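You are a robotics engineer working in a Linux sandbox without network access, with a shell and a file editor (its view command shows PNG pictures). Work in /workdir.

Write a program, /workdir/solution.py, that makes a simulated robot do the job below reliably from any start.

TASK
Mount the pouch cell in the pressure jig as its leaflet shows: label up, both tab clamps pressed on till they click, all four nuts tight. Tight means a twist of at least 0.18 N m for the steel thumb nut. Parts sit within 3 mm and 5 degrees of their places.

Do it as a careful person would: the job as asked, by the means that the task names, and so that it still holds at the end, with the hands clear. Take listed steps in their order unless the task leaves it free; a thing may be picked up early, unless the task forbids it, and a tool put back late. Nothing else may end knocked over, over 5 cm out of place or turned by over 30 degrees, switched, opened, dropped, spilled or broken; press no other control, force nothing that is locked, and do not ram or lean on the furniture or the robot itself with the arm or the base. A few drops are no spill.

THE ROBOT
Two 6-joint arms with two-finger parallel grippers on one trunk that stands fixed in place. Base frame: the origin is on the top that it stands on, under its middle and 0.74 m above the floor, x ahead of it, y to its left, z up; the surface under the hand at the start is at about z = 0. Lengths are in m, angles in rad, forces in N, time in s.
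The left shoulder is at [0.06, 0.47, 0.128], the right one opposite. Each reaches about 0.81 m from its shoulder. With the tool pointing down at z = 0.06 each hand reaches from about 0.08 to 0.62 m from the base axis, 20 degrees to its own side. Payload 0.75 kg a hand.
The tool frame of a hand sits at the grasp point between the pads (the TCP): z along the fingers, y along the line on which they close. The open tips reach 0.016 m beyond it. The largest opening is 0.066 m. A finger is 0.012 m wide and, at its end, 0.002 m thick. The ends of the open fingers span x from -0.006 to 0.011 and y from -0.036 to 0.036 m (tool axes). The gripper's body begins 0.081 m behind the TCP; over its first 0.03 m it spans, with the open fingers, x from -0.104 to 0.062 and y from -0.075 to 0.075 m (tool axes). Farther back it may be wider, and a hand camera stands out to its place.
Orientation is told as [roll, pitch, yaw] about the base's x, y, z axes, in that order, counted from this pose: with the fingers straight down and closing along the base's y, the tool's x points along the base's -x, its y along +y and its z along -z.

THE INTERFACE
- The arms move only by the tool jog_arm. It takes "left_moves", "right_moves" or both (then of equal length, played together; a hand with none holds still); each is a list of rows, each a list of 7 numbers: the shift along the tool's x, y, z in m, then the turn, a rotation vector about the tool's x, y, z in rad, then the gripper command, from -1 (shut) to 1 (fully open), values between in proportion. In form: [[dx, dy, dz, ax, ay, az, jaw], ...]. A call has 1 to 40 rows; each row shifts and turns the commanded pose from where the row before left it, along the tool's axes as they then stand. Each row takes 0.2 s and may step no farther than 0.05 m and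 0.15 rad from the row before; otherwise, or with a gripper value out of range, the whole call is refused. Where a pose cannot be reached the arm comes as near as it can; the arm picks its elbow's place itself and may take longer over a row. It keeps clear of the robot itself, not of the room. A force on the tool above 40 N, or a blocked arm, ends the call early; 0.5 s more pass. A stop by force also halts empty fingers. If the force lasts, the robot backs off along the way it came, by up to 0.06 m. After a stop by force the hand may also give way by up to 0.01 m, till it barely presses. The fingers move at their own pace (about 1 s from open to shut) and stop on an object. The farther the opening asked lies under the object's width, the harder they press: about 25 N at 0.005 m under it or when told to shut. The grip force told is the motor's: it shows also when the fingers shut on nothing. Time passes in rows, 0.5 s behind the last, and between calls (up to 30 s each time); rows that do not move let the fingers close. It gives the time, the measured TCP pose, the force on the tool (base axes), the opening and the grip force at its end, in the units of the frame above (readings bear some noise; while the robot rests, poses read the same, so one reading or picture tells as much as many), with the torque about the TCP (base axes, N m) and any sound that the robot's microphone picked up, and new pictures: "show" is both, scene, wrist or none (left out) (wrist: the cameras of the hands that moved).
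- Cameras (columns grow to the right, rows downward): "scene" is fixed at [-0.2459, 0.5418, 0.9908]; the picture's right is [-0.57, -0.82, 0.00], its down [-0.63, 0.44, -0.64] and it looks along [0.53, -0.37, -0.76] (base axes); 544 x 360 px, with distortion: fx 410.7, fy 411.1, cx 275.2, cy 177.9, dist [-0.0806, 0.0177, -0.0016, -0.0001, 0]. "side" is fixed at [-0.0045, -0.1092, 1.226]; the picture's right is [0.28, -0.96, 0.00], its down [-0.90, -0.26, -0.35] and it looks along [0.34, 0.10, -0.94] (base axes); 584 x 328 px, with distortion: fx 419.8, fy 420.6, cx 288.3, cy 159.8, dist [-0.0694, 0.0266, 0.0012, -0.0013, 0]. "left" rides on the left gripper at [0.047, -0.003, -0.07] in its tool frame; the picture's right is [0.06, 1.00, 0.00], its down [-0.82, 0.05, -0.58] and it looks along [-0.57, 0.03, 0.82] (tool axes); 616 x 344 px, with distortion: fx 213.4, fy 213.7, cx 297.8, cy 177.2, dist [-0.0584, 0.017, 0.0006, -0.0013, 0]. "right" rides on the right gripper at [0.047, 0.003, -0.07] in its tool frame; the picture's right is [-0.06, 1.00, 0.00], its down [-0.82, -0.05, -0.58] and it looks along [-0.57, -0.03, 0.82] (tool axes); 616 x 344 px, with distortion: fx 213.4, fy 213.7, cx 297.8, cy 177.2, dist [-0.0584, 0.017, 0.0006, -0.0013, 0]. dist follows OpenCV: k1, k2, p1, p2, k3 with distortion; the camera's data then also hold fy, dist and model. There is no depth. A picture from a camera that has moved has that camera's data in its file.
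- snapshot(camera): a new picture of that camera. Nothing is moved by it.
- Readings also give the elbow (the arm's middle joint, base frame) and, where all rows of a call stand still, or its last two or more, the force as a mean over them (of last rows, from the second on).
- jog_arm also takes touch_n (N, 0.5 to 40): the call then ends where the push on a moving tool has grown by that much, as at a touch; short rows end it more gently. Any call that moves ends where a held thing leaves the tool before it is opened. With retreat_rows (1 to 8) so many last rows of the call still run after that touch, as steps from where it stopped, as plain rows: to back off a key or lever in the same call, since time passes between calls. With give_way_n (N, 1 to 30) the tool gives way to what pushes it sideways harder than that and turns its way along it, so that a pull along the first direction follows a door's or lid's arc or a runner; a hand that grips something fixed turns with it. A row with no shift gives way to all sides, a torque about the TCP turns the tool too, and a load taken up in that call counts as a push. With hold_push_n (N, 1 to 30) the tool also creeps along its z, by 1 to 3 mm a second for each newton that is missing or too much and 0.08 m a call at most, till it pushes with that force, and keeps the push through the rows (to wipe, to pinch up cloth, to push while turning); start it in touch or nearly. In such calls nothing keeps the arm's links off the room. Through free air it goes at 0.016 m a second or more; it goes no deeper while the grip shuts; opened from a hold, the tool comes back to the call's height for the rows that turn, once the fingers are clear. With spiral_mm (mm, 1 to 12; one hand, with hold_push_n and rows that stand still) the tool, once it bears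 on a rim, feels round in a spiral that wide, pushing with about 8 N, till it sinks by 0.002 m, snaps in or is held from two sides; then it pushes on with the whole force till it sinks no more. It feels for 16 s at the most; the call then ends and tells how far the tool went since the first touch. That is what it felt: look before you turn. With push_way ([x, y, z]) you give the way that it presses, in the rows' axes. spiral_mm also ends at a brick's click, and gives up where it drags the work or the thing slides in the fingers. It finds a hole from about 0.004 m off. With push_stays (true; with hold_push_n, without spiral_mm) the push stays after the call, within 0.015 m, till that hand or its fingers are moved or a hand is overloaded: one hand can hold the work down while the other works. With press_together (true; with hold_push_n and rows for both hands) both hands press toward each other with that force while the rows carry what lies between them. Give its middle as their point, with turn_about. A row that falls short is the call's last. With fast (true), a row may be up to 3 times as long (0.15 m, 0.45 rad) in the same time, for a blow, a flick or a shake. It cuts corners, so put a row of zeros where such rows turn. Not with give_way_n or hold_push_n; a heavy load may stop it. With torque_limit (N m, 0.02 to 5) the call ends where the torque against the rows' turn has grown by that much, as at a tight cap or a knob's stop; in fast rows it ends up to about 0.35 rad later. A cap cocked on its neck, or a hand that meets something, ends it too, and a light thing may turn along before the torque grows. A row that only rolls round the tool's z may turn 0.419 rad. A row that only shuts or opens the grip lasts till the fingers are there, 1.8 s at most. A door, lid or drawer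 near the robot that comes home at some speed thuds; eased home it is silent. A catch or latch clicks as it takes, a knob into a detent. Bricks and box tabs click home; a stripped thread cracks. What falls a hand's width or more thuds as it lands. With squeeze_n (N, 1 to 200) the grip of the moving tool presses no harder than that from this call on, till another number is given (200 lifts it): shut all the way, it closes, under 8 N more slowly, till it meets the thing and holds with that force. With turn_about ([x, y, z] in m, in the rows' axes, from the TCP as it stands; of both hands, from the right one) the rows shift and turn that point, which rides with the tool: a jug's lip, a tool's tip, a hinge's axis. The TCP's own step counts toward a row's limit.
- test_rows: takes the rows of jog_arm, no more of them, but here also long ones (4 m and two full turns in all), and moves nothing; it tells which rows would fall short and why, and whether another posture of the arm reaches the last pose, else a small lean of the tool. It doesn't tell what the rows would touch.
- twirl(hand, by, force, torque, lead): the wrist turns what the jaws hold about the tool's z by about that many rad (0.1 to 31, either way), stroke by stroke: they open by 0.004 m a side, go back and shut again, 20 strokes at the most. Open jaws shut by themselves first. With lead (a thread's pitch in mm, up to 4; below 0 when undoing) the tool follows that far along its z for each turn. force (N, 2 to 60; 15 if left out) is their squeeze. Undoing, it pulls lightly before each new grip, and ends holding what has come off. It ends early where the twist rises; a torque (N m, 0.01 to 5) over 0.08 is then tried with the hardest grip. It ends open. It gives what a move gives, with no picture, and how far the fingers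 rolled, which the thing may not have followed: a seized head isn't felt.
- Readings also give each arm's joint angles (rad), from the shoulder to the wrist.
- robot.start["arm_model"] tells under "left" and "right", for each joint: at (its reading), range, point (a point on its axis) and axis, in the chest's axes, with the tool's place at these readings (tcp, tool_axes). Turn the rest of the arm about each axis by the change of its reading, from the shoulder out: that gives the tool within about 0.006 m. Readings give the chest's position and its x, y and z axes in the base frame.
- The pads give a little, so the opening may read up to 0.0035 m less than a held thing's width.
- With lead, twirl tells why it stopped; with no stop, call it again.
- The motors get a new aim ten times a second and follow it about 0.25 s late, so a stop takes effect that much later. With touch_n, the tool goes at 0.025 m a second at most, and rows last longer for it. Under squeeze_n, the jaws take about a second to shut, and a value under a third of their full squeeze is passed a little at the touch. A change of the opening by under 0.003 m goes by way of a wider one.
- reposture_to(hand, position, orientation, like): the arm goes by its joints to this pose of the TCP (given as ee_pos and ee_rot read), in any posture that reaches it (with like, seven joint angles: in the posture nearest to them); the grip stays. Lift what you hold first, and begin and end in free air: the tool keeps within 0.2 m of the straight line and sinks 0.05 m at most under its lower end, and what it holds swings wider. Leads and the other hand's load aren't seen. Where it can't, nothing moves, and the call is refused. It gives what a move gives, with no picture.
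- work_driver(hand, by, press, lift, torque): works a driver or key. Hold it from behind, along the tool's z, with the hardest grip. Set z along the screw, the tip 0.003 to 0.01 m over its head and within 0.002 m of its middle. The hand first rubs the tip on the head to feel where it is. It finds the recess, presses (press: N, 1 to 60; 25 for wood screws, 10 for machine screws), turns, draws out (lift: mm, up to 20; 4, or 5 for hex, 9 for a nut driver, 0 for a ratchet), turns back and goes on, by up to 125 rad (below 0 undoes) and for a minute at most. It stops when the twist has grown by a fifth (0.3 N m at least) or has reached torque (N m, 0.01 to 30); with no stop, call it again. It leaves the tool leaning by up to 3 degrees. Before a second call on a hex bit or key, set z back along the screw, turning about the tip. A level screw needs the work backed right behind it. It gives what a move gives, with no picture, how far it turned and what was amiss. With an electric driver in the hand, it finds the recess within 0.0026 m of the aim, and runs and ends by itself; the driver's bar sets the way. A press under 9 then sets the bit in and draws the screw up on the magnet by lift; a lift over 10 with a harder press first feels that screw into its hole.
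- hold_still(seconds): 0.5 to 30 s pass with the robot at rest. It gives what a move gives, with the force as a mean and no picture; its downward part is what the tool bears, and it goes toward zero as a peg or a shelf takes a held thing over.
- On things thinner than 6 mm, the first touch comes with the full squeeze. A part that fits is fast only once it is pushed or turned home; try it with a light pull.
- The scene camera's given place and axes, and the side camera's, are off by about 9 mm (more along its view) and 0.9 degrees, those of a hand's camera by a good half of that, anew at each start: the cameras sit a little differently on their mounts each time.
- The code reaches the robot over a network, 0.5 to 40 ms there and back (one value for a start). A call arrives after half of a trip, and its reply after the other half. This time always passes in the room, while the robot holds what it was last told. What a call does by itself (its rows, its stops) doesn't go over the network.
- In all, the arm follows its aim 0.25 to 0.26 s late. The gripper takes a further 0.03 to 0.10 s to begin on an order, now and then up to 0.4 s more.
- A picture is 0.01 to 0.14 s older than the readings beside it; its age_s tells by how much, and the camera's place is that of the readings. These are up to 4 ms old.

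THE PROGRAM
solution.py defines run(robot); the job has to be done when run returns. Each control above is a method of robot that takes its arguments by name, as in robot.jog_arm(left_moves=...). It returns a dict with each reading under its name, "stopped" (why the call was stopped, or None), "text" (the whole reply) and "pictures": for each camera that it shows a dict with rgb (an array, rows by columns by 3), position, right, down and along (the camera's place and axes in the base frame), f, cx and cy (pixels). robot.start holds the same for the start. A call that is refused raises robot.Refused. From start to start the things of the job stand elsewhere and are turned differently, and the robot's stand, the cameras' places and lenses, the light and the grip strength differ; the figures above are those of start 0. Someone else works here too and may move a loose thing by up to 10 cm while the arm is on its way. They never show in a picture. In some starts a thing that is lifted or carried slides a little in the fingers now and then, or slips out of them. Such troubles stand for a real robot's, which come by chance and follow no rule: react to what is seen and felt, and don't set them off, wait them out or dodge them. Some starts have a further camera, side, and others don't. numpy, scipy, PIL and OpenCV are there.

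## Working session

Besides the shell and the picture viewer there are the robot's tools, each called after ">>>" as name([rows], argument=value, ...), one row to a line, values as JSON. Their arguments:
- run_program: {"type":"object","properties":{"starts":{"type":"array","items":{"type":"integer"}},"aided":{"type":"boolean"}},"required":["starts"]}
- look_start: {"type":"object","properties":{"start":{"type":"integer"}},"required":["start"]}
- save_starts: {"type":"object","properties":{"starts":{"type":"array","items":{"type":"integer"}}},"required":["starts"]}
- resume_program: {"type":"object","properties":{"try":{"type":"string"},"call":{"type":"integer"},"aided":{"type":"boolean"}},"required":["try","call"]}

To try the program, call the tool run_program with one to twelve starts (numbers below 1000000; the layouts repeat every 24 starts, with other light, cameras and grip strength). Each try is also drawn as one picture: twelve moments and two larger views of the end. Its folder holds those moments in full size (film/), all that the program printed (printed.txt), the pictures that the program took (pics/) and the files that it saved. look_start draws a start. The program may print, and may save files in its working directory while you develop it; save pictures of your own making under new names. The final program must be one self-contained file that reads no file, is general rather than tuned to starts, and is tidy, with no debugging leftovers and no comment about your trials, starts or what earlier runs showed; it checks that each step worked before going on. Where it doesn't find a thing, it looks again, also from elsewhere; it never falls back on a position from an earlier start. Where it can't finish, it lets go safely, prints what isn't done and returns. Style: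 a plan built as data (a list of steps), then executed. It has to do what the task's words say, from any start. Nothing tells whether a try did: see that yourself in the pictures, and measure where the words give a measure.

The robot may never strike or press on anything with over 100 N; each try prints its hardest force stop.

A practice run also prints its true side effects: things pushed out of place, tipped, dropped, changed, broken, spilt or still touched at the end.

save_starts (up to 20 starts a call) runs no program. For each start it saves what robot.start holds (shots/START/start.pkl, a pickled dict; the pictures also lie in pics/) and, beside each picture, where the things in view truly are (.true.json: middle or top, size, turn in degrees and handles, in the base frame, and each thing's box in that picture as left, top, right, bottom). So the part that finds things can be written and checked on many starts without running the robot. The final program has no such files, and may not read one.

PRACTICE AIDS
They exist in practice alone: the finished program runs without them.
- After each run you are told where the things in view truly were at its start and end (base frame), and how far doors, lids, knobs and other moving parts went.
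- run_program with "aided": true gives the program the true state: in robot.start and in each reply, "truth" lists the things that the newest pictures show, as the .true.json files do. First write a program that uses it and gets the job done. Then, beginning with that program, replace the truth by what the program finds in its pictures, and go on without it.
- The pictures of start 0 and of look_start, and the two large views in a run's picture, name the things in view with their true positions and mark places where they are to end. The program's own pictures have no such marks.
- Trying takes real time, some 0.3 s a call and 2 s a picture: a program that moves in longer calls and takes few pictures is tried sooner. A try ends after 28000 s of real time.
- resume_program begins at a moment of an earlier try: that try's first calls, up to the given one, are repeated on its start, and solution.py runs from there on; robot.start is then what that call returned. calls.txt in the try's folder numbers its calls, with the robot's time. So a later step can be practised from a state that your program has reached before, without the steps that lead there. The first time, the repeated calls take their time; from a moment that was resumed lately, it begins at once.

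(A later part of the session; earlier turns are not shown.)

```bash
cd /workdir && cat src/25_parts.py src/50_plan.py
```

```text
@functools.cache
def fingers(opening_mm):
    """Both fingers in the tool frame."""
    pieces = []
    for side in (-1, 1):
        tip, root = (side * (opening_mm / 2 + np.array(y)) for y in ((0, 1.2), (4.8, 25)))
        pieces += [block("black", (-20, 19.3), root, (-38, 15.5), top=((-1, 9), tip)),
                   block("black", (-26, 21), root, (-49, -38), top=((-20, 19.3), root)),
                   block("black", (-26, 27), root, (-80, -52))]
    return Shape(*pieces)


@functools.cache
def hand(opening_mm):
    """The fingers with their rail, the camera, the bracket opposite it and the motor."""
    hulls = [block("black", span(0, 25), side * (opening_mm / 2 + np.array([3, 25])), (-48, 15.5),
                   top=((-2, 9.5), side * (opening_mm / 2 + np.array([0, 1.5])))) for side in (-1, 1)]
    return Shape(*hulls, *fingers(opening_mm).pieces[2::3], block("black", span(0, 29), span(0, 75), (-111, -78)),
                 block("black", (28, 63), span(0, 12), (-111, -64)),
                 block("black", (-108, -28), span(0, 23), (-115, -84), top=((-83, -28), span(0, 23))),
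                 block("black", (-110, 45), span(0, 40), (-150, -111)), barrel("black", (0, 0), 45, (-240, -150)))


POSTS = [(-50, -30), (50, 30), (50, -30), (-50, 30)]
POST_HEIGHT = 83
MAT_TOP = 6 * MM
MAT_HALF = np.array([165, 290]) * MM
PINCH_DEPTH = 11.5 * MM
FINGERTIP = np.array([4, 0, 15.5]) * MM
WORK_AREA = (0.0, -0.18), (0.68, 0.56)


def robot_shape(shoulder):
    """The foot of the arm and the camera pole."""
    return Shape(barrel("black", shoulder[:2] / MM, 100, (0, 5)), barrel("black", shoulder[:2] / MM, 58, (0, 180)),
                 barrel("black", (0, 0), 52, (0, 40)), barrel("black", (0, 0), 36, (0, 250)))


def mat_shape():
    return Shape(block("mat", span(0, 164.6), span(0, 289.6), (0, 6)),
                 *[block("black", span(100, 20), span(y, 16), (6, 16)) for y in (235, -220)],
                 *[barrel("steel", (-125, y), 3, (6, 21)) for y in (-110, -160, -210, -260)])


def jig_shape():
    pieces = [block("metal", span(0, 64.8), (-89.8, 44.8), (-12.5, 0)),
              block("metal", span(0, 12), (31, 39), (0, 22)), block("metal", span(0, 6), (-39, -31), (0, 22))]
    for x, y in POSTS:
        pieces += [barrel("steel", (x, y), 3.85, (0, POST_HEIGHT - 0.4)),
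                   block("metal", np.sign(x) * np.array([26, 33]), np.sign(y) * np.array([17.5, 26.5]), (0, 22))]
    for side, colour in ((1, "red"), (-1, "black")):
        pieces += [block(colour, span(16 * side, 8.85), (-69.2, -50.5), (0, 11)),
                   block(colour, span(16 * side, 8.85), (-81, -69.2), (0, 14)),
                   block("brass", span(16 * side, 7.1), (-68.3, -50.8), (11, 12.2)),
                   patch(colour, span(44 * side, 5.4), span(-70, 1.1), 0)]
    return Shape(*pieces)


def cell_shape():
    pieces = [block("metal", span(0, 24.8), span(0, 29.7), (0.8, 9.5)),
              patch("white", span(0, 22), (-10, 26), 10), patch("amber", span(0, 22), (-26, -10), 10)]
    for side, colour in ((1, "metal"), (-1, "copper")):
        pieces += [patch(colour, span(16 * side, 4.4), (-66, -36), 4.7),
                   patch("amber", span(16 * side, 5.4), (-36, -30.5), 5)]
    return Shape(*pieces)


def plate_shape(colour, knob, height):
    return Shape(block(colour, span(0, 61.9), span(0, 41.9), (0.3, 8)), barrel(knob, (0, 0), 11, (8, height - 0.4)),
                 *[disc("hole", post, 4.55, 8) for post in POSTS])


def clamp_shape(colour):
    marks = [patch("white", span(0, 4.2), span(-2.8, 0.9), 18)]
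    if colour == "red":
        marks.append(patch("white", span(0, 0.9), span(-2.8, 4.2), 18))
    return Shape(block(colour, span(0, 9.1), span(0, 13), (0.5, 17.5)),
                 block("brass", span(0, 5), (-8, -5), (-9, 0.5)), *marks)


def spring_shape():
    return Shape(barrel("blue", (0, 0), 7.8, (0.3, 29.7)), *[disc("hole", (0, 0), 4.5, z) for z in (0, 30)])


def post_tip_shape():
    return Shape(barrel("steel", (0, 0), 3.85, (72, POST_HEIGHT - 0.4)))


def nut_shape():
    """A knurled head on a narrow collar."""
    return Shape(barrel("mirror", (0, 0), 13.9, (3.8, 13.7)), barrel("mirror", (0, 0), 8.5, (0.1, 3.8)),
                 disc("metal", (0, 0), 13.7, 14), disc("metal", (0, 0), 13.7, 3.6),
                 *[disc("hole", (0, 0), 4.15, z) for z in (0, 14)])


@dataclass
class Pinch:
    """Where the fingers close on a part, in mm."""
    point: tuple
    axis: int               # the part's axis along which they close; None for any way across something round
    width: float
    ahead: float = 3.5      # where the point comes on the tool's x axis
    mounts: bool = True     # whether the part can be mounted when held so


@dataclass(eq=False)
class Kind:
    name: str
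    count: int
    shape: Shape
    period: float               # the turn about its z axis after which it is the same again; 0 if round
    pinches: tuple = ()
    ways: tuple = ((0, 0),)     # the ways it can lie, the handiest first, as (axis, degrees) from upright
    foot: float = 0.0           # how far its lowest edge is above what it stands on
    flips: bool = False         # whether it is the same upside down
    dip: float = 0.0            # it is brought to its seat tipped by this angle about its x axis

    @functools.cache
    def lying(self, axis, degrees):
        """Its pose when it lies tipped so on the origin."""
        tipped = about(axis, degrees * DEG)
        skin = self.shape.skin @ tipped.T
        return frame([*-(skin.min(0) + skin.max(0))[:2] / 2, self.foot - skin[:, 2].min()], tipped)

    def rests(self):
        """Poses on the origin for each way to lie and to be turned."""
        for axis, degrees in self.ways:
            pose = self.lying(axis, degrees)
            period = 2 * np.pi if degrees % 180 else self.period
            count = int(period * length(carry(pose, self.shape.skin)[:, :2]).max() / (8 * MM)) + 1
            for yaw in np.arange(count) * period / count:
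                yield turned(yaw) @ pose

    def righted(self, pose):
        """The same pose, told with the z axis upward if the kind flips and with the x axis level if it is round."""
        if self.flips and pose[2, 2] < 0:
            pose = pose @ frame(self.shape.middle, about(0, np.pi)) @ frame(-self.shape.middle)
        if self.period:
            return pose
        axis = pose[:3, 2]
        level = unit(np.cross(axis + 1e-9, UP))
        return (frame(carry(pose, self.shape.middle), np.c_[level, np.cross(axis, level), axis])
                @ frame(-self.shape.middle))

    def spins(self):
        """The turns about its z axis that leave it the same."""
        return [turned(yaw) for yaw in np.arange(0, 6.28, self.period or 15 * DEG)]


CLAMP_PINCHES = (Pinch((0, -3, 10), 0, 18.5), Pinch((0, 3, 10), 0, 18.5), Pinch((0, 0, 10), 1, 26.5),
                 Pinch((0, 5, 9), 2, 18), Pinch((0, -6, 4.5), 2, 27))
CLAMP_WAYS = ((0, -25), (0, 90), (0, -90), (1, 90), (1, -90), (0, 180))
SIDE_PINCHES = (*[Pinch((0, y, 5.5), 0, 50, mounts=False) for y in (-17, 17)],
                *[Pinch((x, 0, 5.5), 1, 60, mounts=False) for x in (-13, 0, 13)])
KNOB_PINCHES = (Pinch((0, 0, 15), None, 22),)
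NUT_PINCH = Pinch((0, 0, 7), None, 28, ahead=3)
MAT = Kind("kit mat", 1, mat_shape(), 2 * np.pi)
JIG = Kind("jig base", 1, jig_shape(), 2 * np.pi, foot=3.5 * MM)
TOP_PLATE = Kind("top plate", 1, plate_shape("black", "yellow", 30), np.pi, KNOB_PINCHES)
PRESSURE_PLATE = Kind("pressure plate", 1, plate_shape("metal", "metal", 27), np.pi, KNOB_PINCHES)
# The cell is let go with its thin tabs dipped toward the terminals, so that they come down gently.
CELL = Kind("pouch cell", 1, cell_shape(), 2 * np.pi, (Pinch((0, 0, 7.7), 0, 50, ahead=0.8), *SIDE_PINCHES),
            dip=5 * DEG)
PAD = Kind("silicone pad", 2, Shape(block("orange", span(0, 24.9), span(0, 29.9), (0.4, 7.7))), np.pi,
           (Pinch((0, 0, 4.8), 0, 50, ahead=0.8), *SIDE_PINCHES), flips=True)
RED_CLAMP = Kind("red tab clamp", 1, clamp_shape("red"), 2 * np.pi, CLAMP_PINCHES, CLAMP_WAYS)
BLACK_CLAMP = Kind("black tab clamp", 1, clamp_shape("black"), 2 * np.pi, CLAMP_PINCHES, CLAMP_WAYS)
SPRING = Kind("spring", 4, spring_shape(), 0, (Pinch((0, 0, 15), None, 16), Pinch((0, 0, 15), 2, 30)),
              ((0, 0), (0, 90)), flips=True)
NUT = Kind("thumb nut", 4, nut_shape(), 0, (NUT_PINCH, Pinch((0, 0, 7), 2, 14)), ((0, 0), (0, 33), (0, 90), (0, 180)))
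KINDS = [JIG, TOP_PLATE, PRESSURE_PLATE, CELL, PAD, RED_CLAMP, SPRING, BLACK_CLAMP, NUT]


# ---------------------------------------------------------------- choosing grips

WIDEST = 0.066
POKING = 0.004              # the opening with which the fingertips press on something
STEEPEST = 63 * DEG
LIFT = 0.04
SQUEEZE = 0.008             # so far under a part's width the fingers press their hardest
SWAY = 0.07                 # the hand is given this much more room for each metre behind the fingers
WAIST_ROOM = 0.075          # the open hand is kept this far from the arm's upright axis,
FOOT_ROOM = 0.115, 0.093    # and out of a drum of this radius and height round it
LEAFLET_SLANT = 60 * DEG    # it leans back from somewhere behind the mat
CLUTTER_HEIGHT = 0.085      # allowed for on either side of the mat


@dataclass
class Grip:
    taking: np.ndarray      # the tool's pose in the part's frame before the fingers close
    hold: np.ndarray        # the same once they have closed and drawn the part square
    width: float
    gape: float             # the opening with which the fingers come down
    end: np.ndarray         # the part's pose where it is let go
    cost: float             # how awkward it is to take the part so


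@functools.cache
def holds(kind):
    """All ways to hold a kind: the tool poses in its frame, the widths, and which of them serve to mount it."""
    found = []
    for pinch in kind.pinches:
        square = about(2, np.pi / 2 * (not pinch.axis)) @ about(0, np.pi / 2 * (pinch.axis == 2))
        spins = [turned(yaw) for yaw in np.arange(0, 360, 15 if pinch.axis is None else 360) * DEG]
        flips = [0] if len(spins) > 1 else [0, np.pi]
        for spin, flip, pitch in itertools.product(spins, flips, np.arange(0, 360, 5) * DEG):
            pose = (spin @ frame(MM * np.array(pinch.point), square @ about(1, pitch) @ about(2, flip))
                    @ frame((-pinch.ahead * MM, 0, -PINCH_DEPTH)))
            if hand(round(pinch.width) + 6).distance(carry(inverse(pose), kind.shape.skin)).min() > 1.5 * MM:
                upright = about(0, kind.dip)[2] @ pose[:3, 2] < -0.999
                found.append((pose, pinch.width * MM, pinch.mounts and upright))
    return [np.array(column) for column in zip(*found)]


class Planner:
    """Weighs tool poses by reach, slant and room round the hand."""

    def __init__(self, rig, bench, part):
        self.rig, self.bench, self.part, self.mat, self.floor = rig, bench, part, bench.mat.pose, bench.floor
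        skins = np.vstack([body.skin for body in bench.bodies if body is not part])
        self.obstacles = skins[skins[:, 2] > MAT_TOP + 0.5 * MM]
        on_mat = carry(inverse(self.mat), (part or bench.mat).skin)
        self.fence = np.maximum(MAT_HALF + MM * np.array([25, 38]),
                                [on_mat[:, 0].max() + 15 * MM, np.abs(on_mat[:, 1]).max() + 6 * MM])

    def room(self, tool, gape):
        """How near the hand comes to things, to the table, or to what may stand beyond the mat."""
        shape = hand(round(gape / MM))
        points = carry(tool, shape.points)
        height = points[:, 2] - self.floor(points - MM * np.sign(points - self.mat[:3, 3]))
        q = self.rig.joints(tool, 0.0)
        if q is None or height.min() < 0.5 * MM:
            return -np.inf
        x, y, z = carry(inverse(self.mat), points).T
        inside = np.minimum(self.fence[0] - x + z / np.tan(LEAFLET_SLANT),
                            np.maximum(self.fence[1] - np.abs(y), z - CLUTTER_HEIGHT))
        near = carry(inverse(tool), self.obstacles)
        near = near[length(near[:, :2]) < np.where(near[:, 2] < -0.03, 0.15, 0.09)]
        spread = carry(self.rig.kinematics.forward(q), hand(round(WIDEST / MM)).points)
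        radii = self.rig.kinematics.distance(spread)
        from_foot = np.maximum(radii - FOOT_ROOM[0], spread[:, 2] - FOOT_ROOM[1]).min()
        return min(inside.min(), radii.min() - WAIST_ROOM, from_foot,
                   (height - sway(shape.points))[sway(shape.points) > 0].min(),
                   (shape.distance(near) - sway(near)).min() if len(near) else 1,
                   *(solid.distance(carry(inverse(pose), points[shape.points[:, 2] > -0.02])).min()
                     for solid, pose in self.bench.near(tool[:3, 3], 0.04, self.part, self.bench.mat)))

    def passage(self, tool, gape, load):
        """The room round the hand and, if `load` gives its pose in the tool frame, round the held part."""
        room = min(self.room(tool, gape), tool[2, 3] - 22 * MM)
        if load is not None:
            part = Body(self.part.kind, tool @ load)
            near = self.obstacles[length(self.obstacles - part.middle) < 0.12]
            room = min(room, part.skin[:, 2].min() - MAT_TOP, *np.sort(part.distance(near))[:1])
        return room

    def mishaps_near(self, tool):
        return sum(length((tool - other)[:3, 3] * [1, 1, 0.3]) < 0.025
                   and length(rotvec(tool[:3, :3].T @ other[:3, :3])) < 0.4 for other in self.bench.mishaps)

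    def strain(self, tool):
        """The cost of a pose for the arm alone; it has to be reached from above."""
        q = self.rig.joints(tool, 0.06)
        if q is None or self.rig.joints(shifted(tool, LIFT * UP), 0.06) is None:
            return np.inf
        return ((lean(tool) / (30 * DEG)) ** 2 + (tool[2, 1] / 0.25) ** 2 + 0.15 * q[5] ** 2 + 0.3 * q[3] ** 2
                + 0.6 * (q[2] < 0.65) + 4 * (self.rig.joints(tool) is None) + 3 * self.mishaps_near(tool))

    def viewpoints(self, nearest):
        """Three tool poses over the part, with the camera on different sides of it."""
        middle = self.part.middle
        distances = np.arange(nearest, 0.21, 0.02)
        for pitch, roll, distance, side in sorted(
                itertools.product(np.arange(-45, 70, 5) * DEG, (0, -0.3, 0.3), distances, (0, -1, 1)),
                key=lambda choice: np.abs(choice) @ [1, 1.5, 8, 0.3] + (choice[2] > 0.15)):
            over = pointing_down(middle, self.rig.kinematics.bearing(middle), pitch, roll) @ frame((0, 0, -distance))
            poses = [over @ turned(side + turn * (1.9 - 0.7 * abs(side))) for turn in np.linspace(-1, 1, 9)]
            if (all(self.rig.joints(pose) is not None and not self.mishaps_near(pose) for pose in poses[::4])
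                    and all(self.room(pose, WIDEST) > 12 * MM for pose in poses)):
                return poses[::4]
        raise Trouble(f"the {self.part.kind.name} cannot be looked at closely")

    def poke(self, top):
        """The best tool pose that has the shut fingertips on a spot."""
        tools = [top @ pointing_down(np.zeros(3), yaw, pitch) @ frame(-FINGERTIP)
                 for yaw in np.arange(0, 360, 45) * DEG for pitch in (0, -0.2, 0.2)]
        cost, tool = min(((self.strain(tool) + crowding(self.room(tool, POKING)), tool) for tool in tools), key=first)
        if cost == np.inf:
            raise Trouble(f"there is no room to press on the {self.part.kind.name}")
        return tool

    def choose(self, ends, straight, skew=0.0):
        """The best grip with which the part can be taken and brought to one of the (pose, cost) ends.

        With a skew the fingers come down turned by that angle, and turn the part as they close.
        """
        poses, widths, mounting = holds(self.part.kind)
        squared = frame(self.part.middle) @ turned(skew) @ shifted(self.part.pose, -self.part.middle)
        tools = squared @ poses
        usable = (tools[:, 2, 2] < -np.cos(STEEPEST)) & (np.abs(tools[:, 2, 1]) < 0.5) & (mounting | (not straight))
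        lopsided = (length(poses[:, :3] @ (0, 0, PINCH_DEPTH, 1) - self.part.kind.shape.middle) / 0.015) ** 2
        best, least = None, 50.0
        for strain, i in sorted((self.strain(tools[i]) + lopsided[i], i) for i in np.flatnonzero(usable)):
            options = [(cost + self.strain(end @ poses[i]), end) for end, cost in ends
                       if strain + cost < least and (end @ poses[i])[2, 2] < -np.cos(STEEPEST)]
            options = sorted(options, key=first)[:6]
            if not options or strain + options[0][0] >= least:
                continue
            taking, tool, gape = self.approach(tools[i], widths[i] + 0.02 * abs(skew),
                                               -tools[i][:3, 2] if straight else UP)
            hold = inverse(squared) @ tool
            for cost, end in options:
                cost += strain + taking
                if cost < least and (cost := cost + crowding(self.room(end @ hold, widths[i] + 4 * MM))) < least:
                    best, least = Grip(inverse(self.part.pose) @ tool, hold, widths[i], gape, end,
                                       strain + taking + 10 * abs(skew)), cost
        return best

    def detour(self):
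        """The best grip with which to take the part and set it down handily."""
        ends, grips = self.stopovers(next(self.free_spots())), []
        for skew in (0.0, -0.25, 0.25, -0.45, 0.45):
            if all(grip.cost > 10 * abs(skew) + 4 for grip in grips) and (grip := self.choose(ends, False, skew)):
                grips.append(grip)
        return min(grips, key=lambda grip: grip.cost, default=None)

    def approach(self, tool, width, upward):
        """The cost, pose and opening for a pinch; where room is short it is taken higher and opened less."""
        best = (np.inf, tool, width)
        for (rise, shallow), (slack, narrow) in itertools.product(
                ((0, 0), (0.8, 0.3), (1.6, 0.7), (3.2, 2.5), (4.8, 9)), ((15, 0), (10, 0.3), (6, 1))):
            if shallow + narrow < best[0] and width + slack * MM < WIDEST + MM:
                raised, gape = shifted(tool, rise * MM * upward), width + slack * MM
                best = min(best, (shallow + narrow + crowding(self.room(raised, gape)), raised, gape), key=first)
        return best

    def stopovers(self, spot, *more):
        """(pose, cost) for each way to let the part go just over a spot so that it can be taken better."""
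        kind = self.part.kind
        (axis, handiest), *others = kind.ways
        ways = [(kind.lying(axis, degrees), 0) for degrees in {0, handiest / 2, handiest, 180 * kind.flips}]
        ways += [(kind.lying(axis, degrees), 13 if degrees < 180 else 32) for axis, degrees in others]
        ends = [(frame(spot + MM * UP) @ turned(yaw) @ pose, cost)
                for pose, cost in [*ways, *more] for yaw in np.arange(0, 360, 30) * DEG]
        return [(end, cost + self.unhandiness(end)) for end, cost in ends]

    def unhandiness(self, end):
        """The cost of leaving the part on its side, or turned just as it is now."""
        if lean(end) > 70 * DEG:
            return min(self.uprighting(end), 12)
        return 3 * (self.part.kind is CELL and abs(heading(end @ inverse(self.part.pose))) < 25 * DEG)

    def uprighting(self, pose):
        """The cost of the slanted grip with which the part can be set upright from a lying pose."""
        tool = (pointing_down(carry(pose, self.part.kind.shape.middle), np.arctan2(pose[1, 2], pose[0, 2]), -45 * DEG)
                @ frame((-3.5 * MM, 0, -PINCH_DEPTH)))
        return self.strain(tool) + crowding(self.room(tool, 0.04))

    def landing(self, grip):
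        """The best pose in which to set the part down as it is now held."""
        as_held = shifted(self.part.pose, -np.array([*self.part.middle[:2], self.part.skin[:, 2].min()]))
        best, least = None, np.inf
        for spot in self.free_spots():
            options = []
            for end, cost in self.stopovers(spot, (as_held, 34)):
                lowest = carry(end @ grip.hold, hand(round(grip.width / MM) + 4).points)[:, 2].min()
                drop = max(0, spot[2] + MM - lowest)
                options.append((cost + drop / MM + self.strain(end @ grip.hold), shifted(end, drop * UP)))
            for cost, end in sorted(options, key=first):
                if cost < least and (cost := cost + crowding(self.room(end @ grip.hold, grip.width + 4 * MM))) < least:
                    best, least = end, cost
            if least < 25:
                break
        if best is None:
            raise Trouble(f"there is no room to set the {self.part.kind.name} down")
        return best

    def free_spots(self):
        """A few level places within easy reach, far from all things and near the part; the best first."""
        grid = np.array([[x, y, 0] for x in np.arange(0.1, 0.5, 0.01) for y in np.arange(0, 0.48, 0.01)])
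        gap = cKDTree(self.obstacles[:, :2]).query(grid[:, :2])[0]
        tall = cKDTree(self.obstacles[self.obstacles[:, 2] > 0.05, :2]).query(grid[:, :2])[0]
        edge = np.abs((np.abs(carry(inverse(self.mat), grid)[:, :2]) - MAT_HALF).max(1))
        reach = self.rig.kinematics.distance(grid)
        worth = (np.minimum(gap, 0.06) + 0.5 * np.minimum(tall, 0.12) - 0.06 * length(grid - self.part.middle)
                 - (edge < 0.028) - (reach > 0.5) - (reach < 0.22))
        for _ in range(3):
            spot = grid[np.argmax(worth)]
            yield spot + self.floor(spot) * UP
            worth -= length(grid - spot) < 0.05


def sway(points):
    return SWAY * np.maximum(-0.05 - points[:, 2], 0)


def crowding(room):
    return 5 * np.exp(-room / (2.5 * MM)) + 0.5 * np.exp(-room / (10 * MM)) if room > -1.5 * MM else np.inf


def first(pair):
    return pair[0]
```

```bash
cd /workdir && cat src/45_search.py src/60_arm.py
```

```text
# ---------------------------------------------------------------- searching

class Evidence:
    """For a grid of points over the table: how far the views agree on each colour there."""

    CELL, LAYER, RIM = 2 * MM, 3 * MM, 50

    def __init__(self, views, low, high, ledge=MAT_TOP):
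        """Covers the parts that stand between the corners `low` and `high`, on anything up to the ledge's height."""
        self.low = np.array(low)
        self.floors = np.arange(0, ledge + MM, 2 * self.LAYER)
        self.layers = 2 * len(self.floors) + 10
        columns, rows = ((np.array(high) - low) / self.CELL).astype(int) + 1
        self.places = self.low + self.CELL * np.dstack(np.meshgrid(range(columns), range(rows)))
        sums = np.zeros((self.layers, rows, columns, len(COLOURS)), np.float32)
        for view in views:
            steepness = np.maximum(-view.rig.pixel_rays @ np.float32(view.camera[2, :3]), 0)
            weight = (view.open_pixels() > 0) * steepness ** 4 * np.float32(0.25 / view.eye[2]) ** 2
            planes = view.tints * weight[..., None]
            for level, layer in enumerate(sums):
                grid = [[self.CELL, 0, low[0]], [0, self.CELL, low[1]], [0, 0, level * self.LAYER], [0, 0, 1]]
                layer += cv2.warpPerspective(planes, view.projection @ grid, (columns, rows),
                                             flags=cv2.INTER_LINEAR | cv2.WARP_INVERSE_MAP)
        total = sums[..., list(COLOURS).index("mirror")] / 255 + 0.02
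        self.shares = {colour: np.pad(np.uint8(sums[..., i] / total), [(0, 0)] + 2 * [(self.RIM, self.RIM)])
                       for i, colour in enumerate(COLOURS)}

    def mean(self, colour, points):
        """For each place: the mean share of the colour at these offsets from it."""
        rows, columns = self.places.shape[:2]
        total = np.zeros((rows, columns), np.uint16)
        for x, y, z in np.round(points / [self.CELL, self.CELL, self.LAYER]).astype(int) + [self.RIM, self.RIM, 0]:
            total += self.shares[colour][min(max(z, 0), self.layers - 1), y:y + rows, x:x + columns]
        return total / np.float32(255 * len(points))

    def match(self, shape, pose):
        """For each place: how like the shape, lying so, the colours are."""
        seen = ~shape.hides(shape.spots, carry(inverse(pose), 10 * UP))
        spots, colours = carry(pose, shape.spots[seen]), shape.colours[seen]
        names, counts = np.unique(colours, return_counts=True)
        weights = np.float32(counts ** 0.3 / (counts ** 0.3).sum())
        score = np.prod([(self.mean(name, thinned(spots[colours == name], 50)) + 0.02) ** weight
                         for name, weight in zip(names, weights)], axis=0)
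        outline, main = carry(pose, shape.skin), names[counts.argmax()]
        around = outline[np.argmax(outline @ spokes(12).T, axis=0)] + 7 * MM * spokes(12)
        around[:, 2] = outline[:, 2].max()
        return score if main == "metal" else score * (1 - 0.8 * self.mean(main, around))

    def proposals(self, kind, free, count):
        """Groups of likely poses at the `count` likeliest of the free places."""
        peaks = []
        for rest, floor in itertools.product(kind.rests(), self.floors):
            pose = shifted(rest, floor * UP)
            score = cv2.GaussianBlur(self.match(kind.shape, pose), (0, 0), 0.6) * free
            for _ in range(count):
                _, best, _, (x, y) = cv2.minMaxLoc(score)
                peaks.append((best, self.places[y, x], shifted(pose, [*self.places[y, x], 0])))
                cv2.circle(score, (x, y), 7, 0, -1)
        groups = []
        for best, place, pose in sorted(peaks, key=lambda peak: -peak[0]):
            poses = next((poses for middle, poses in groups if length(middle - place) < 14 * MM), None)
            if poses is not None:
                poses.append(pose)
            elif best > 0.15:
                groups.append((place, [pose]))
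        return [poses for _, poses in groups[:count]]

    def mat_poses(self):
        """Both ways in which the mat can lie on the largest patch of its colour."""
        blue = cv2.morphologyEx(np.uint8(self.mean("mat", MAT_TOP * UP[None]) > 0.5), cv2.MORPH_OPEN, np.ones((5, 5)))
        outlines = cv2.findContours(blue, cv2.RETR_EXTERNAL, cv2.CHAIN_APPROX_SIMPLE)[0]
        if not outlines:
            raise Trouble("the kit mat is not in sight")
        middle, (width, depth), degrees = cv2.minAreaRect(max(outlines, key=cv2.contourArea))
        return [frame([*(self.low + self.CELL * np.array(middle)), 0],
                      about(2, (degrees + 90 * (width > depth) + flip) * DEG)) for flip in (0, 180)]


def thinned(points, count):
    return points[np.random.default_rng(0).permutation(len(points))[:count]]


@dataclass(eq=False)
class Body:
    kind: Kind
    pose: np.ndarray
    score: float = 0.0
    seat: np.ndarray = None     # once mounted, its pose on the jig

    @property
    def middle(self):
        return carry(self.pose, self.kind.shape.middle)

    @property
    def skin(self):
        return carry(self.pose, self.kind.shape.skin)

    def distance(self, points):
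        return self.kind.shape.distance(carry(inverse(self.pose), points))

    def holds(self, point):
        return self.distance(point[None])[0] < 2 * MM


class Bench:
    """What is known to lie where."""

    FAINT, CONVINCING, CERTAIN = 0.13, 0.2, 0.38     # degrees of agreement with the pictures

    def __init__(self, mat, shoulder):
        self.mat = mat
        self.bodies = [mat, Body(Kind("robot", 1, robot_shape(shoulder), 2 * np.pi), np.eye(4))]
        self.mishaps = []       # tool poses that were aimed for when something went wrong

    def loose(self, kind):
        return [body for body in self.bodies if body.kind is kind and body.seat is None]

    def missing(self, kind):
        return kind.count - sum(body.kind is kind for body in self.bodies)

    def near(self, place, reach, *but):
        """(shape, pose) of the bodies that come within reach of a place."""
        return [(body.kind.shape, body.pose) for body in self.bodies
                if body not in but and length((body.pose[:3, 3] - place)[:2]) < reach + body.kind.shape.size]

    def shown(self, body, views):
        return agreement(body.kind.shape, body.pose, views, self.near(body.middle, 0.06, body))

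    def floor(self, points):
        """The height of the table or the mat under points."""
        return MAT_TOP * (np.abs(carry(inverse(self.mat.pose), points)[..., :2]) < MAT_HALF).all(-1)

    def hover(self, kind, pose):
        """How far a part at this pose is above what it should rest on."""
        skin = carry(pose, kind.shape.skin)
        floor = np.min([self.floor(skin + 2 * MM * aside) for aside in spokes(4)], axis=0)
        return (skin[:, 2] - floor).min() - kind.foot

    def laid_flat(self, kind, pose):
        """The nearest pose in which the part lies in one of its usual ways."""
        ups = [pose[:3, :3] @ kind.lying(*way)[2, :3] for way in kind.ways]
        middle = carry(pose, kind.shape.middle)
        pose = frame(middle, rot(np.cross(max(ups, key=lambda up: up[2]), UP))) @ shifted(pose, -middle)
        return shifted(pose, -self.hover(kind, pose) * UP)

    def trust(self, places):
        """Less than 1 behind the mat, where the leaflet stands with its pictures of the parts."""
        return np.where((places - self.mat.pose[:2, 3]) @ self.mat.pose[:2, 0] > MAT_HALF[0] + 0.03, 0.7, 1.0)

    def plausible(self, kind, pose, others):
        """From 0 to 1: whether a part at this pose rests on the floor or on others, and is not sunk into them."""
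        skin = carry(pose, kind.shape.skin)
        gaps = np.min([skin[:, 2] + MM, *(shape.distance(carry(inverse(at), skin)) for shape, at in others)], axis=0)
        hover = min(self.hover(kind, pose), max(gaps.min(), 0))
        return self.trust(pose[:2, 3]) * ((gaps < -1.5 * MM).mean() < 0.3) / (1 + (hover / (5 * MM)) ** 2)

    def examine(self, kind, poses, views, on_floor=True):
        """The resting body that fits best, starting from the first few poses or, while in doubt, from all."""
        others = self.near(poses[0][:3, 3], 0.06)
        tried, best = [], Body(kind, poses[0], -1.0)
        for pose in poses:
            pose = shifted(pose, -on_floor * self.hover(kind, pose) * UP)
            if len(tried) > 2 * len(kind.ways) and not self.FAINT < best.score < self.CERTAIN:
                break
            if any(alike(kind, pose, other) for other in tried):
                continue
            tried.append(pose)
            free = kind.righted(fit(kind.shape, pose, views, others, doubt_of(5, 2.5, 8, 12)))
            flat = fit(kind.shape, self.laid_flat(kind, free), views, others, doubt_of(3, 0.3, 0.4, 8), (3, 2))
            for fitted, credit in ((free, 0.93), (flat, 1.0)):
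                score = credit * self.plausible(kind, fitted, others) * agreement(kind.shape, fitted, views, others)
                if score > best.score:
                    best = Body(kind, kind.righted(fitted), score)
        return best

    def search(self, kind, evidence, views):
        """Adds those of a kind that are still missing, as far as the views show them."""
        missing = self.missing(kind)
        if not missing:
            return
        free = self.trust(evidence.places)
        for body in self.bodies:
            for piece in body.kind.shape.pieces[body.kind is MAT:]:
                cells = (carry(body.pose, piece.points)[:, :2] - evidence.low) / evidence.CELL
                cv2.fillConvexPoly(free, cv2.convexHull(cells.round().astype(np.int32)), 0)
        found = []
        for count, poses in enumerate(evidence.proposals(kind, free, 4 * missing + 8)):
            if count > missing and sum(body.score > self.CERTAIN for body in found) >= missing:
                break
            body = self.examine(kind, poses, best_views(views, carry(poses[0], kind.shape.spots), 4))
            same = [other for other in found if other.holds(body.middle)]
            found = [other for other in found if other not in same] + [max([body, *same], key=score_of)]
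        self.last=found #DBG
        found = [body for body in found if body.score > self.CONVINCING and self.is_new(body)]
        self.bodies += sorted(found, key=score_of)[-missing:]

    def is_new(self, body):
        return not any(other.holds(body.middle) for other in self.bodies[1:])

    def rummage(self, kind, jig, views):
        """The body of a kind that has fallen on the jig, if there is one; it may lie there at any slant."""
        evidence = Evidence(views, jig.middle[:2] - 0.11, jig.middle[:2] + 0.11, jig.skin[:, 2].max() + 3 * MM)
        free = length(evidence.places - jig.middle[:2]) < 0.1
        for twin in self.bodies:
            if twin.kind is kind and not kind.period:
                free &= length(evidence.places - twin.middle[:2]) > 12 * MM
        others, chance = self.near(jig.middle, 0.1), np.random.default_rng(round(views[0].eye[0] * 1e6) % 1000)

        def tumbled(pose, spread):
            middle = carry(pose, kind.shape.middle)
            shift, turn = spread * chance.normal(size=(2, 3)) * [[12 * MM, 12 * MM, 25 * MM], [0.7, 0.7, 0.5]]
            pose = fit(kind.shape, frame(middle + shift, rot(turn)) @ shifted(pose, -middle), views, others,
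                       doubt_of(15, 20, 25, 25), (24, 12, 6, 3) if kind.shape.size > 35 * MM else (10, 5, 2))
            body = Body(kind, pose, self.plausible(kind, pose, others) * agreement(kind.shape, pose, views, others))
            bare = max(in_sight(view, thinned(body.skin, 60), others)[1].mean() for view in views)
            return [body] if self.is_new(body) and bare > 0.5 else []

        starts = [pose for poses in evidence.proposals(kind, free, 5) for pose in poses[:25]]
        found = [body for pose in starts for body in tumbled(pose, 0)]
        for spread in (1, 1, 0.6, 1, 0.6, 0.3, 0.1):
            leaders = []
            for body in sorted(found, key=score_of, reverse=True):
                if len(leaders) < 5 and not any(alike(kind, body.pose, other.pose) for other in leaders):
                    leaders.append(body)
            if spread < 0.5 or all(body.score < self.CERTAIN for body in leaders):
                found += [body for leader in leaders for _ in range(16) for body in tumbled(leader.pose, spread)]
        found = [self.examine(kind, [body.pose], views, on_floor=False) for body in sorted(found, key=score_of)[-5:]]
        self.last=found #DBG
        return [body for body in sorted(filter(self.is_new, found), key=score_of)[-1:]
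                if body.score > 1.4 * self.CONVINCING]


def score_of(body):
    return body.score


def alike(kind, pose, other):
    turn = inverse(other) @ pose
    angle = length(rotvec(turn[:3, :3])) if kind.period else length(turn[:3, 2] - UP)
    return length(carry(turn, kind.shape.middle) - kind.shape.middle) < 8 * MM and angle < 20 * DEG


def best_views(views, points, count):
    def worth(view):
        return view.pixels(points)[1].mean() * view.eye[2] / length(view.eye - points.mean(0)) ** 3

    return sorted(views, key=worth)[-count:]


def level_on_mat(rig, views):
    """Finds the mat and shifts the frame so that the table under it lies level at height zero."""
    poses = [fit(MAT.shape, pose, views, [], doubt_of(5, 8, 1.5, 1), (12, 6, 3, 2))
             for pose in Evidence(views, *WORK_AREA).mat_poses()]
    seen = max(poses, key=lambda pose: agreement(MAT.shape, pose, views, []))
    level = frame(seen[:3, 3] * [1, 1, 0], about(2, heading(seen)))
    rig.stand = level @ inverse(seen) @ rig.stand
    for view in views:
        view.place()
    return Body(MAT, level)


# ---------------------------------------------------------------- moving the arm

class Arm:
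    """Drives the soft, sticking joints to true tool poses."""

    # For each joint, in rad: a fixed share and a share for each metre of reach.
    STICKING = 0.001 * np.array([[2.2, -2, 7.5, 2.3, 3.5, 2.3], [0, 33, 0, 0, 0, 0]])
    SAG = 0.001 * np.array([[0, -2, 8.5, 0, -1, 0], [0, 45, 0, 0, 0, 0]])
    STIFFNESS = np.array([280, 280, 280, 100, 100, 18])     # N m a rad

    def __init__(self, robot):
        self.robot = robot
        self.rig = Rig(robot.start)
        self.jaws = WIDEST
        self.aim = None             # the joint angles now commanded
        self.goal = None            # where the last move was meant to take the tool
        self.bias = np.zeros(6)     # by how much the tool has lately had to be aimed off, as shift and turn
        self.strength = 0.0         # the hardest that the fingers have squeezed
        self.catches = 0            # how many catches have been heard to take and not to let go again
        self.note(robot.start)

    def note(self, reply):
        self.reply = reply
        self.q = self.rig.kinematics.read(reply)
        self.opening = reply[HAND + "_opening"]
        self.strength = max(self.strength, reply[HAND + "_gripper_force"])
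        for sound in re.findall("snap|click|pop", " ".join(re.findall("heard: .*", reply["text"]))):
            self.catches += -1 if sound == "pop" else 1
        if 'heard' in reply['text']: log('   HEARD',re.findall(r"heard: (.*)", reply["text"]),NCALL) #DBG

    def resync(self):
        """Makes the commanded pose, from which the rows count, a known one."""
        self.aim, self.bias = self.q, np.zeros(6)
        self.note(self.robot.reposture_to(hand=HAND, position=self.reply[HAND + "_ee_pos"],
                                          orientation=self.reply[HAND + "_ee_rot"],
                                          like=self.reply[HAND + "_joint angles"]))

    @property
    def tool(self):
        return self.rig.tool(self.q)

    @property
    def resisted(self):
        """Whether the last turn ended at its torque limit."""
        return "torque grew" in self.reply["text"]

    def joints(self, pose):
        q = self.rig.joints(pose, 0.02)
        if q is None:
            raise Trouble("the arm does not reach the pose it needs")
        return q

    def aim_for(self, q, change=0.0):
        """The command that brings the joints to q when they move by that change, or keeps them there."""
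        kinematics = self.rig.kinematics
        slope = kinematics.jacobian(q)
        off = np.linalg.solve(slope.T @ slope + 1e-3 * np.eye(6), slope.T @ self.bias)
        load = [1, kinematics.distance(carry(kinematics.forward(q), (0, 0, -0.12)))]
        return q + off - load @ self.SAG + load @ self.STICKING * np.clip(change / 0.002, -1, 1)

    def play(self, aims, **options):
        """One row for each set of commanded joint angles."""
        poses = [self.rig.kinematics.forward(q) for q in [self.aim, *aims]]
        jaw = float(np.clip(2 * self.jaws / WIDEST - 1, -1, 1))
        longest = np.array([0.049, 0.149]) * (3 if options.get("fast") else 1)
        rows = []
        for start, goal in zip(poses, poses[1:]):
            count = int((length(untwist(inverse(start) @ goal).reshape(2, 3)) / longest).max()) + 1
            stops = [between(start, goal, i / count) for i in range(count + 1)]
            rows += [[*untwist(inverse(a) @ b).round(9).tolist(), jaw] for a, b in zip(stops, stops[1:])]
        for i in range(0, len(rows), 40):
            self.note(self.robot.jog_arm(**{HAND + "_moves": rows[i:i + 40]}, **options))
            if self.resisted:
                break
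            short = np.array(re.findall(r"short by ([\d.]+) m and ([\d.]+) rad", self.reply["text"]), float)
            if self.reply["stopped"] or (short.reshape(-1, 2) > [2 * MM, 0.1]).any():
                self.aim = self.q
                log('   STOP',NCALL,self.reply['text'].split('\n')[-1][:300]) #DBG
                raise Trouble("the arm did not get through: " + (self.reply["stopped"] or "out of reach"))
        self.aim = self.q if "now the measured" in self.reply["text"] else aims[-1]

    def look(self):
        return View(self.rig, {**self.reply, "pictures": self.robot.snapshot(camera=HAND)["pictures"]})

    def swing(self, *poses, step=0.04, turn=0.36):
        """Moves quickly through poses in free air, by the joints."""
        way = [self.q]
        for pose in poses:
            start, goal = way[-1], self.joints(pose)
            tools = [self.rig.tool(q) for q in np.linspace(start, goal, 9)]
            hops = np.array([untwist(inverse(a) @ b) for a, b in zip(tools, tools[1:])])
            count = int(8 * max(length(hops[:, :3]).max() / step, length(hops[:, 3:]).max() / turn)) + 1
            way += list(np.linspace(start, goal, count + 1)[1:])
        self.follow(way, fast=True)

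    def follow(self, way, wait=0, **options):
        """Leads the joints along a way, after some still rows; then the lead is taken back."""
        self.goal = self.rig.tool(way[-1])
        aims = [self.aim_for(b, 3 * (b - a)) for a, b in zip(way, way[1:])]
        self.play([self.aim] * wait + aims + aims[-1:] + [self.aim_for(way[-1])], **options)

    def line(self, start, goal, step):
        move = untwist(inverse(start) @ goal)
        count = int(max(length(move[:3]) / step, length(move[3:]) / 0.08)) + 1
        way = [self.rig.joints(between(start, goal, i / count), 0.02) for i in range(1, count)]
        return [q for q in way if q is not None] + [self.joints(goal)]

    def push(self, goal, step=4 * MM, **options):
        """Moves along a straight line on which something may be touched."""
        self.follow([self.q, *self.line(self.tool, goal, step)], **options)

    def glide(self, *goals, step=8 * MM):
        """Moves along straight lines through free air."""
        poses = [self.tool, *goals]
        self.follow([self.q] + [q for a, b in zip(poses, goals) for q in self.line(a, b, step)])
        GL.append((len(goals),self.miss(goals[-1]),self.bias.copy(),self.q,self.reply['t'])) #DBG
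        self.learn()

    def learn(self):
        """Corrects the aim by what the last move, made in free air, has missed."""
        short, turn = (self.goal - self.tool)[:3, 3], rotvec(self.goal[:3, :3] @ self.tool[:3, :3].T)
        self.bias += np.r_[short * np.clip(np.abs(short) / (2 * MM), 0.4, [0.85, 0.85, 0.6]), 0.2 * turn]
        self.bias = np.clip(self.bias, -0.01, 0.01)

    def miss(self, goal):
        """How far the point between the fingertips is from where the goal would put it."""
        return (self.tool - goal)[:3] @ (0, 0, PINCH_DEPTH, 1)

    def settle(self, goal, within):
        """Comes down on a pose again and again until the fingertips are true to it."""
        for allowed in within * np.array([1, 1, 1.15, 1.3, 1.6, 2, 2.4]):
            if length(self.miss(goal) * [1, 1, 0.4]) < allowed:
                break
            self.glide(shifted(goal, 5 * MM * UP), shifted(goal, 5 * MM * UP), goal, step=4 * MM)
            if self.miss(goal)[2] > 3 * MM and self.reply[HAND + "_ft_force"][2] > 9:
                raise Trouble("the hand comes down on something")
        log('   settle','%.1f'%(allowed/MM),self.miss(goal)/MM,'bias',self.bias[:3]*1e3) #DBG

    def press(self, force):
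        """Bears straight down on what the tool touches, with about that many newtons more."""
        load = -force * self.rig.kinematics.jacobian(self.q)[2] / self.STIFFNESS
        self.play([self.aim + share * load for share in (0.33, 0.67, 1, 1)])

    def open(self, opening):
        """Brings the fingers to an opening, or onto what is between them."""
        self.jaws = min(opening, WIDEST)
        for _ in range(3):
            self.play([self.aim] * 2)
            squeezing = self.opening > self.jaws and self.reply[HAND + "_gripper_force"] > 12
            if squeezing or abs(self.opening - self.jaws) < MM:
                break
```

```bash
cd /workdir && cat build.py dev/rec.py dev/off.py dev/sv.py; ./lg 037_start112 | head -20 | cut -c1-250; grep -n "black tab clamp" runs/037_start112/printed.txt | cut -c1-200 | head -30
```

```text
"""build.py [extra files]: concatenates src/*.py (+ extras) into solution.py"""
import sys,glob
open('solution.py','w').write(''.join(open(f).read() for f in sorted(glob.glob('src/*.py'))+sys.argv[1:]))


# ---- DEV recorder
import pickle, time, traceback
np.set_printoptions(precision=1, suppress=True, linewidth=200)
LOG = []; TAG = ['']; OUT = open('log.txt', 'w'); PK = open('calls.pkl', 'wb'); NCALL=[0]
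def log(*a): print(*a, file=OUT, flush=True)
class Rec:
    def __init__(s, robot):
        s._r = robot; s.start = robot.start; s.Refused = robot.Refused; s.last = robot.start
        if robot.start['t']>1:
            o=pickle.load(open('/workdir/runs/'+RES.split('/')[0]+'/calls.pkl','rb'))['r'];s.start={**robot.start,'pictures':o['pictures'],'arm_model':o['arm_model']}
        pickle.dump(dict(tag='start', name='start', kw={}, r=s.start), PK)
    def __getattr__(s, name):
        def call(**kw):
            r = getattr(s._r, name)(**kw); NCALL[0]+=1
            if 'left_ee_pos' in r: s.last = r
            if name=='snapshot': LASTT[0]=r.get('truth')
            pickle.dump(dict(tag=TAG[0], name=name, kw=kw, r={**s.last, **r}), PK); PK.flush()
            return r
        return call
GL=[];SH=[];SHF=open('shown.pkl','wb')
def SHOW(views,*bodies):
    for v in views: pickle.dump((NCALL[0],TAG[0],cv2.imencode('.jpg',v.rgb,[1,97])[1],v.q,v.opening,[(b.kind.name,b.pose.copy()) for b in bodies]),SHF);SHF.flush()
def dump(f):
    pickle.dump(dict(GL=GL,SH=SH,errors=f.rig.errors,stand=f.rig.stand,gains=f.rig.gains),open('dbg.pkl','wb'))
def state(f,left=0):
    pickle.dump(dict(left=left,total=len(build_plan()),catches=f.arm.catches,strength=f.arm.strength,errors=f.rig.errors,stand=f.rig.stand,gains=f.rig.gains,aim=f.arm.aim,jaws=f.arm.jaws,bias=f.arm.bias,bodies=[(b.kind.name,b.pose,b.score,b.seat) for b in f.bench.bodies]),open('state%d.pkl'%NCALL[0],'wb'))
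def restore(f,path):
    D=pickle.load(open('/workdir/runs/'+path,'rb'));KN={k.name:k for k in KINDS};f.rig.adopt(D['errors']);f.rig.stand=D['stand'];f.rig.gains=D['gains'];f.arm.aim=D['aim'];f.arm.jaws=D['jaws'];f.arm.bias=D['bias'];f.arm.catches=D.get('catches',CATCH);f.arm.strength=D.get('strength',25)
    f.bench=Bench(Body(MAT,D['bodies'][0][1]),f.rig.kinematics.shoulder);f.bench.bodies+=[Body(KN[a],P,sc,se) for a,P,sc,se in D['bodies'][2:]]
CATCH=2;FIT=[];RES='033_start82/state43.pkl';LASTT=[None]
def TRUTH(f,b):
    T=LASTT[0] or [];T=[t for t in T if 'nut' in t['name'] and length(t['centre']-b.middle)<.03]+[t for t in T if t['name']=='jig base']
    return [(round(t['centre'][0]*1e3),round(t['centre'][1]*1e3),round(t['centre'][2]*1e3),t['yaw']) for t in T]
def BEGIN(f,steps):
    FIT.append(f)
    if f.arm.robot.start['t']>1:
        NCALL[0]=int(RES.split('state')[1][:-4]);restore(f,RES);D=pickle.load(open('/workdir/runs/'+RES,'rb'));steps=steps[min(D.get('total',24)-D['left'],len(steps)-1):]
    DONE(f,steps);return steps
def DONE(f,steps):
    if f.bench: state(f,len(steps))
    if steps: TAG[0]=steps[0].words
    log('==',steps[0].words if steps else 'ALL DONE',NCALL,f.arm.robot.last['t'],time.strftime('%H:%M'))
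def AFTER(f): pass
_run=run
def run(robot):
    try: _run(Rec(robot));AFTER(FIT[0])
    except Exception: log('CRASH',traceback.format_exc())
    dump(FIT[0])
from load import *
import load as _l
KN={k.name:k for k in KINDS+[MAT]}
_l.log=print;_l.SHOW=lambda *a:None;_l.NCALL=[0]
NAMES={'jig base':(JIG,(0,-22.5,33.5)),'silicone pad':(PAD,(0,0,4)),'pouch cell':(CELL,(0,-18,5)),'pressure plate':(PRESSURE_PLATE,(0,0,13.5)),'black top plate':(TOP_PLATE,(0,0,15)),'blue spring':(SPRING,(0,0,15)),'steel thumb nut':(NUT,(0,0,7)),'red tab clamp':(RED_CLAMP,(0,0,4.5)),'black tab clamp':(BLACK_CLAMP,(0,0,4.5))}
def scene(n,call):
    """rig, bench (last state before call), calls"""
    c=max(c for f in glob.glob(f'/workdir/runs/{n}/state*.pkl') if (c:=int(f.split('state')[1][:-4]))<=call)
    D=pickle.load(open(f'/workdir/runs/{n}/state{c}.pkl','rb'));L=calls(n);rig=Rig(L[0]['r']);rig.adopt(D['errors']);rig.stand=D['stand'];rig.gains=D['gains']
    B=Bench(Body(MAT,D['bodies'][0][1]),rig.kinematics.shoulder);B.bodies+=[Body(KN[a],P,sc,se) for a,P,sc,se in D['bodies'][2:]];return rig,B,L
def views(rig,L,a,b):
    V=[]
    for i in range(a,min(b+1,len(L))):
        if L[i]['name']=='snapshot': v=View(rig,L[i]['r']);v.call=i;v.truth=L[i]['r'].get('truth');V.append(v)
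    return V
def desc(b): return '%s %s up %s s%.2f'%(b.kind.name,b.middle/MM,np.round(b.pose[2,:3],2).tolist(),b.score)
def tr(v,key): return [(t['centre'],t['yaw'],t['tilt']) for t in v.truth or [] if key in t['name']]
from off import *
import json
def truths(s):
    T=[]
    for f in glob.glob(f'/workdir/shots/{s%24}/pics/*.true.json'):
        j=json.load(open(f));j=j if isinstance(j,list) else [v for v in j.values() if isinstance(v,list) and v and isinstance(v[0],dict)][0]
        for t in j:
            if t['name'] in NAMES and not any(u['name']==t['name'] and u['centre']==t['centre'] for u in T):T.append(t)
    return T
def one(n):
    rig,B,L=scene(n,60);V=views(rig,L,0,37);del L;B=Bench(B.mat,rig.kinematics.shoulder);t0=time.time();E=Evidence(V,*WORK_AREA);sc=[];out=[]
    for k in KINDS:
        B.search(k,E,V);got=B.loose(k);sc.append('%s%d:%02d/%02d'%(k.name[:3],len(got),100*min([b.score for b in got]+[.99]),100*max([b.score for b in B.last if b not in got]+[0])))
    for t in truths(int(n.split('start')[1])):
        k,o=NAMES[t['name']];d,b=min([(length(carry(b.pose,np.array(o)*MM)-t['centre']),b) for b in B.loose(k)]+[(9,None)],key=first)
        tilt=b and np.arccos(min(1,b.pose[2,2] if k.period else abs(b.pose[2,2])))/DEG;tt=t['tilt'] if k.period else min(t['tilt'],180-t['tilt'])
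        if d>.012 or abs(tilt-tt)>9 or k is JIG and (tt or tilt>.5): out.append('%s(%d,%d)T%d d%.0f'%(k.name[:3],t['centre'][0]*1e3,t['centre'][1]*1e3,t['tilt'],d*1000)+(' t%.1f s%.2f'%(tilt,b.score) if d<.02 else ''))
    print(n,'%.0fs'%(time.time()-t0),*sc,'|','; '.join(out),flush=True)
if __name__=='__main__':
    import multiprocessing as mp
    with mp.Pool(3) as p: p.map(one,[os.path.basename(r) for a in sys.argv[1:] for r in sorted(glob.glob('/workdir/runs/%s*'%a))],1)
== look the table over [0] 0.0 03:59
black tab clamp []
  jig [0.2 0.2 0. ] [ 0.  -0.  -0.1] 0.42 0.42 0.42
== lay in the lower pad [43] 70.5 04:06
 inspect silicone pad [150.3 294.7   4. ] moved [ 0.1 -0.4  0.1] lean 0 score 0.60 [49]
 plan 2.7 None
  confirm [ 0.3 -0.1  0.1] 0.75
  confirm [ 0.1 -0.1  0.1] 0.76
   settle 0.9 [ 0.5 -0.   1.2] bias [-0.   1.1 -2.9]
  closed 49.1 32.8N
  hold [-0.2 -0.2 -0.3] [ 0.2  0.3 -0. ] 0.69/0.69 n1 open 48.7 [60]
  hold [-0.   0.1  0.1] [ 0.2  0.7 -0.1] 0.65/0.65 n1 open 48.7 [62]
  bare 0.38
  jig [-0.  -0.3 -0. ] [0.  0.  0.1] 0.56 0.56 0.56
  hold [ 0.  -0.1 -0.2] [-0.5 -0.8  0.1] 0.68/0.68 n1 open 48.7 [64]
   settle 0.6 [ 0.1  0.2 -0.8] bias [ 0.1 -0.5 -0.9]
   laid 18.2 [ 0.2 -1.3  2.1] [ 0.2 -0.8  0.5] [-2.9, 3.2, 0.7]
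  jig [ 0.3  0.3 -0. ] [ 0.   0.  -0.1] 0.49 0.49 0.49
 VERIFY 1 [ 0.6  0.8 -0.1] [-2.  -0.4  0.3] 0.47 [70]
== lay in the cell, label up [70] 108.6 04:06
1:press on the black clamp: no loose black tab clamp is in sight
2:press on the black clamp: no loose black tab clamp is in sight
```

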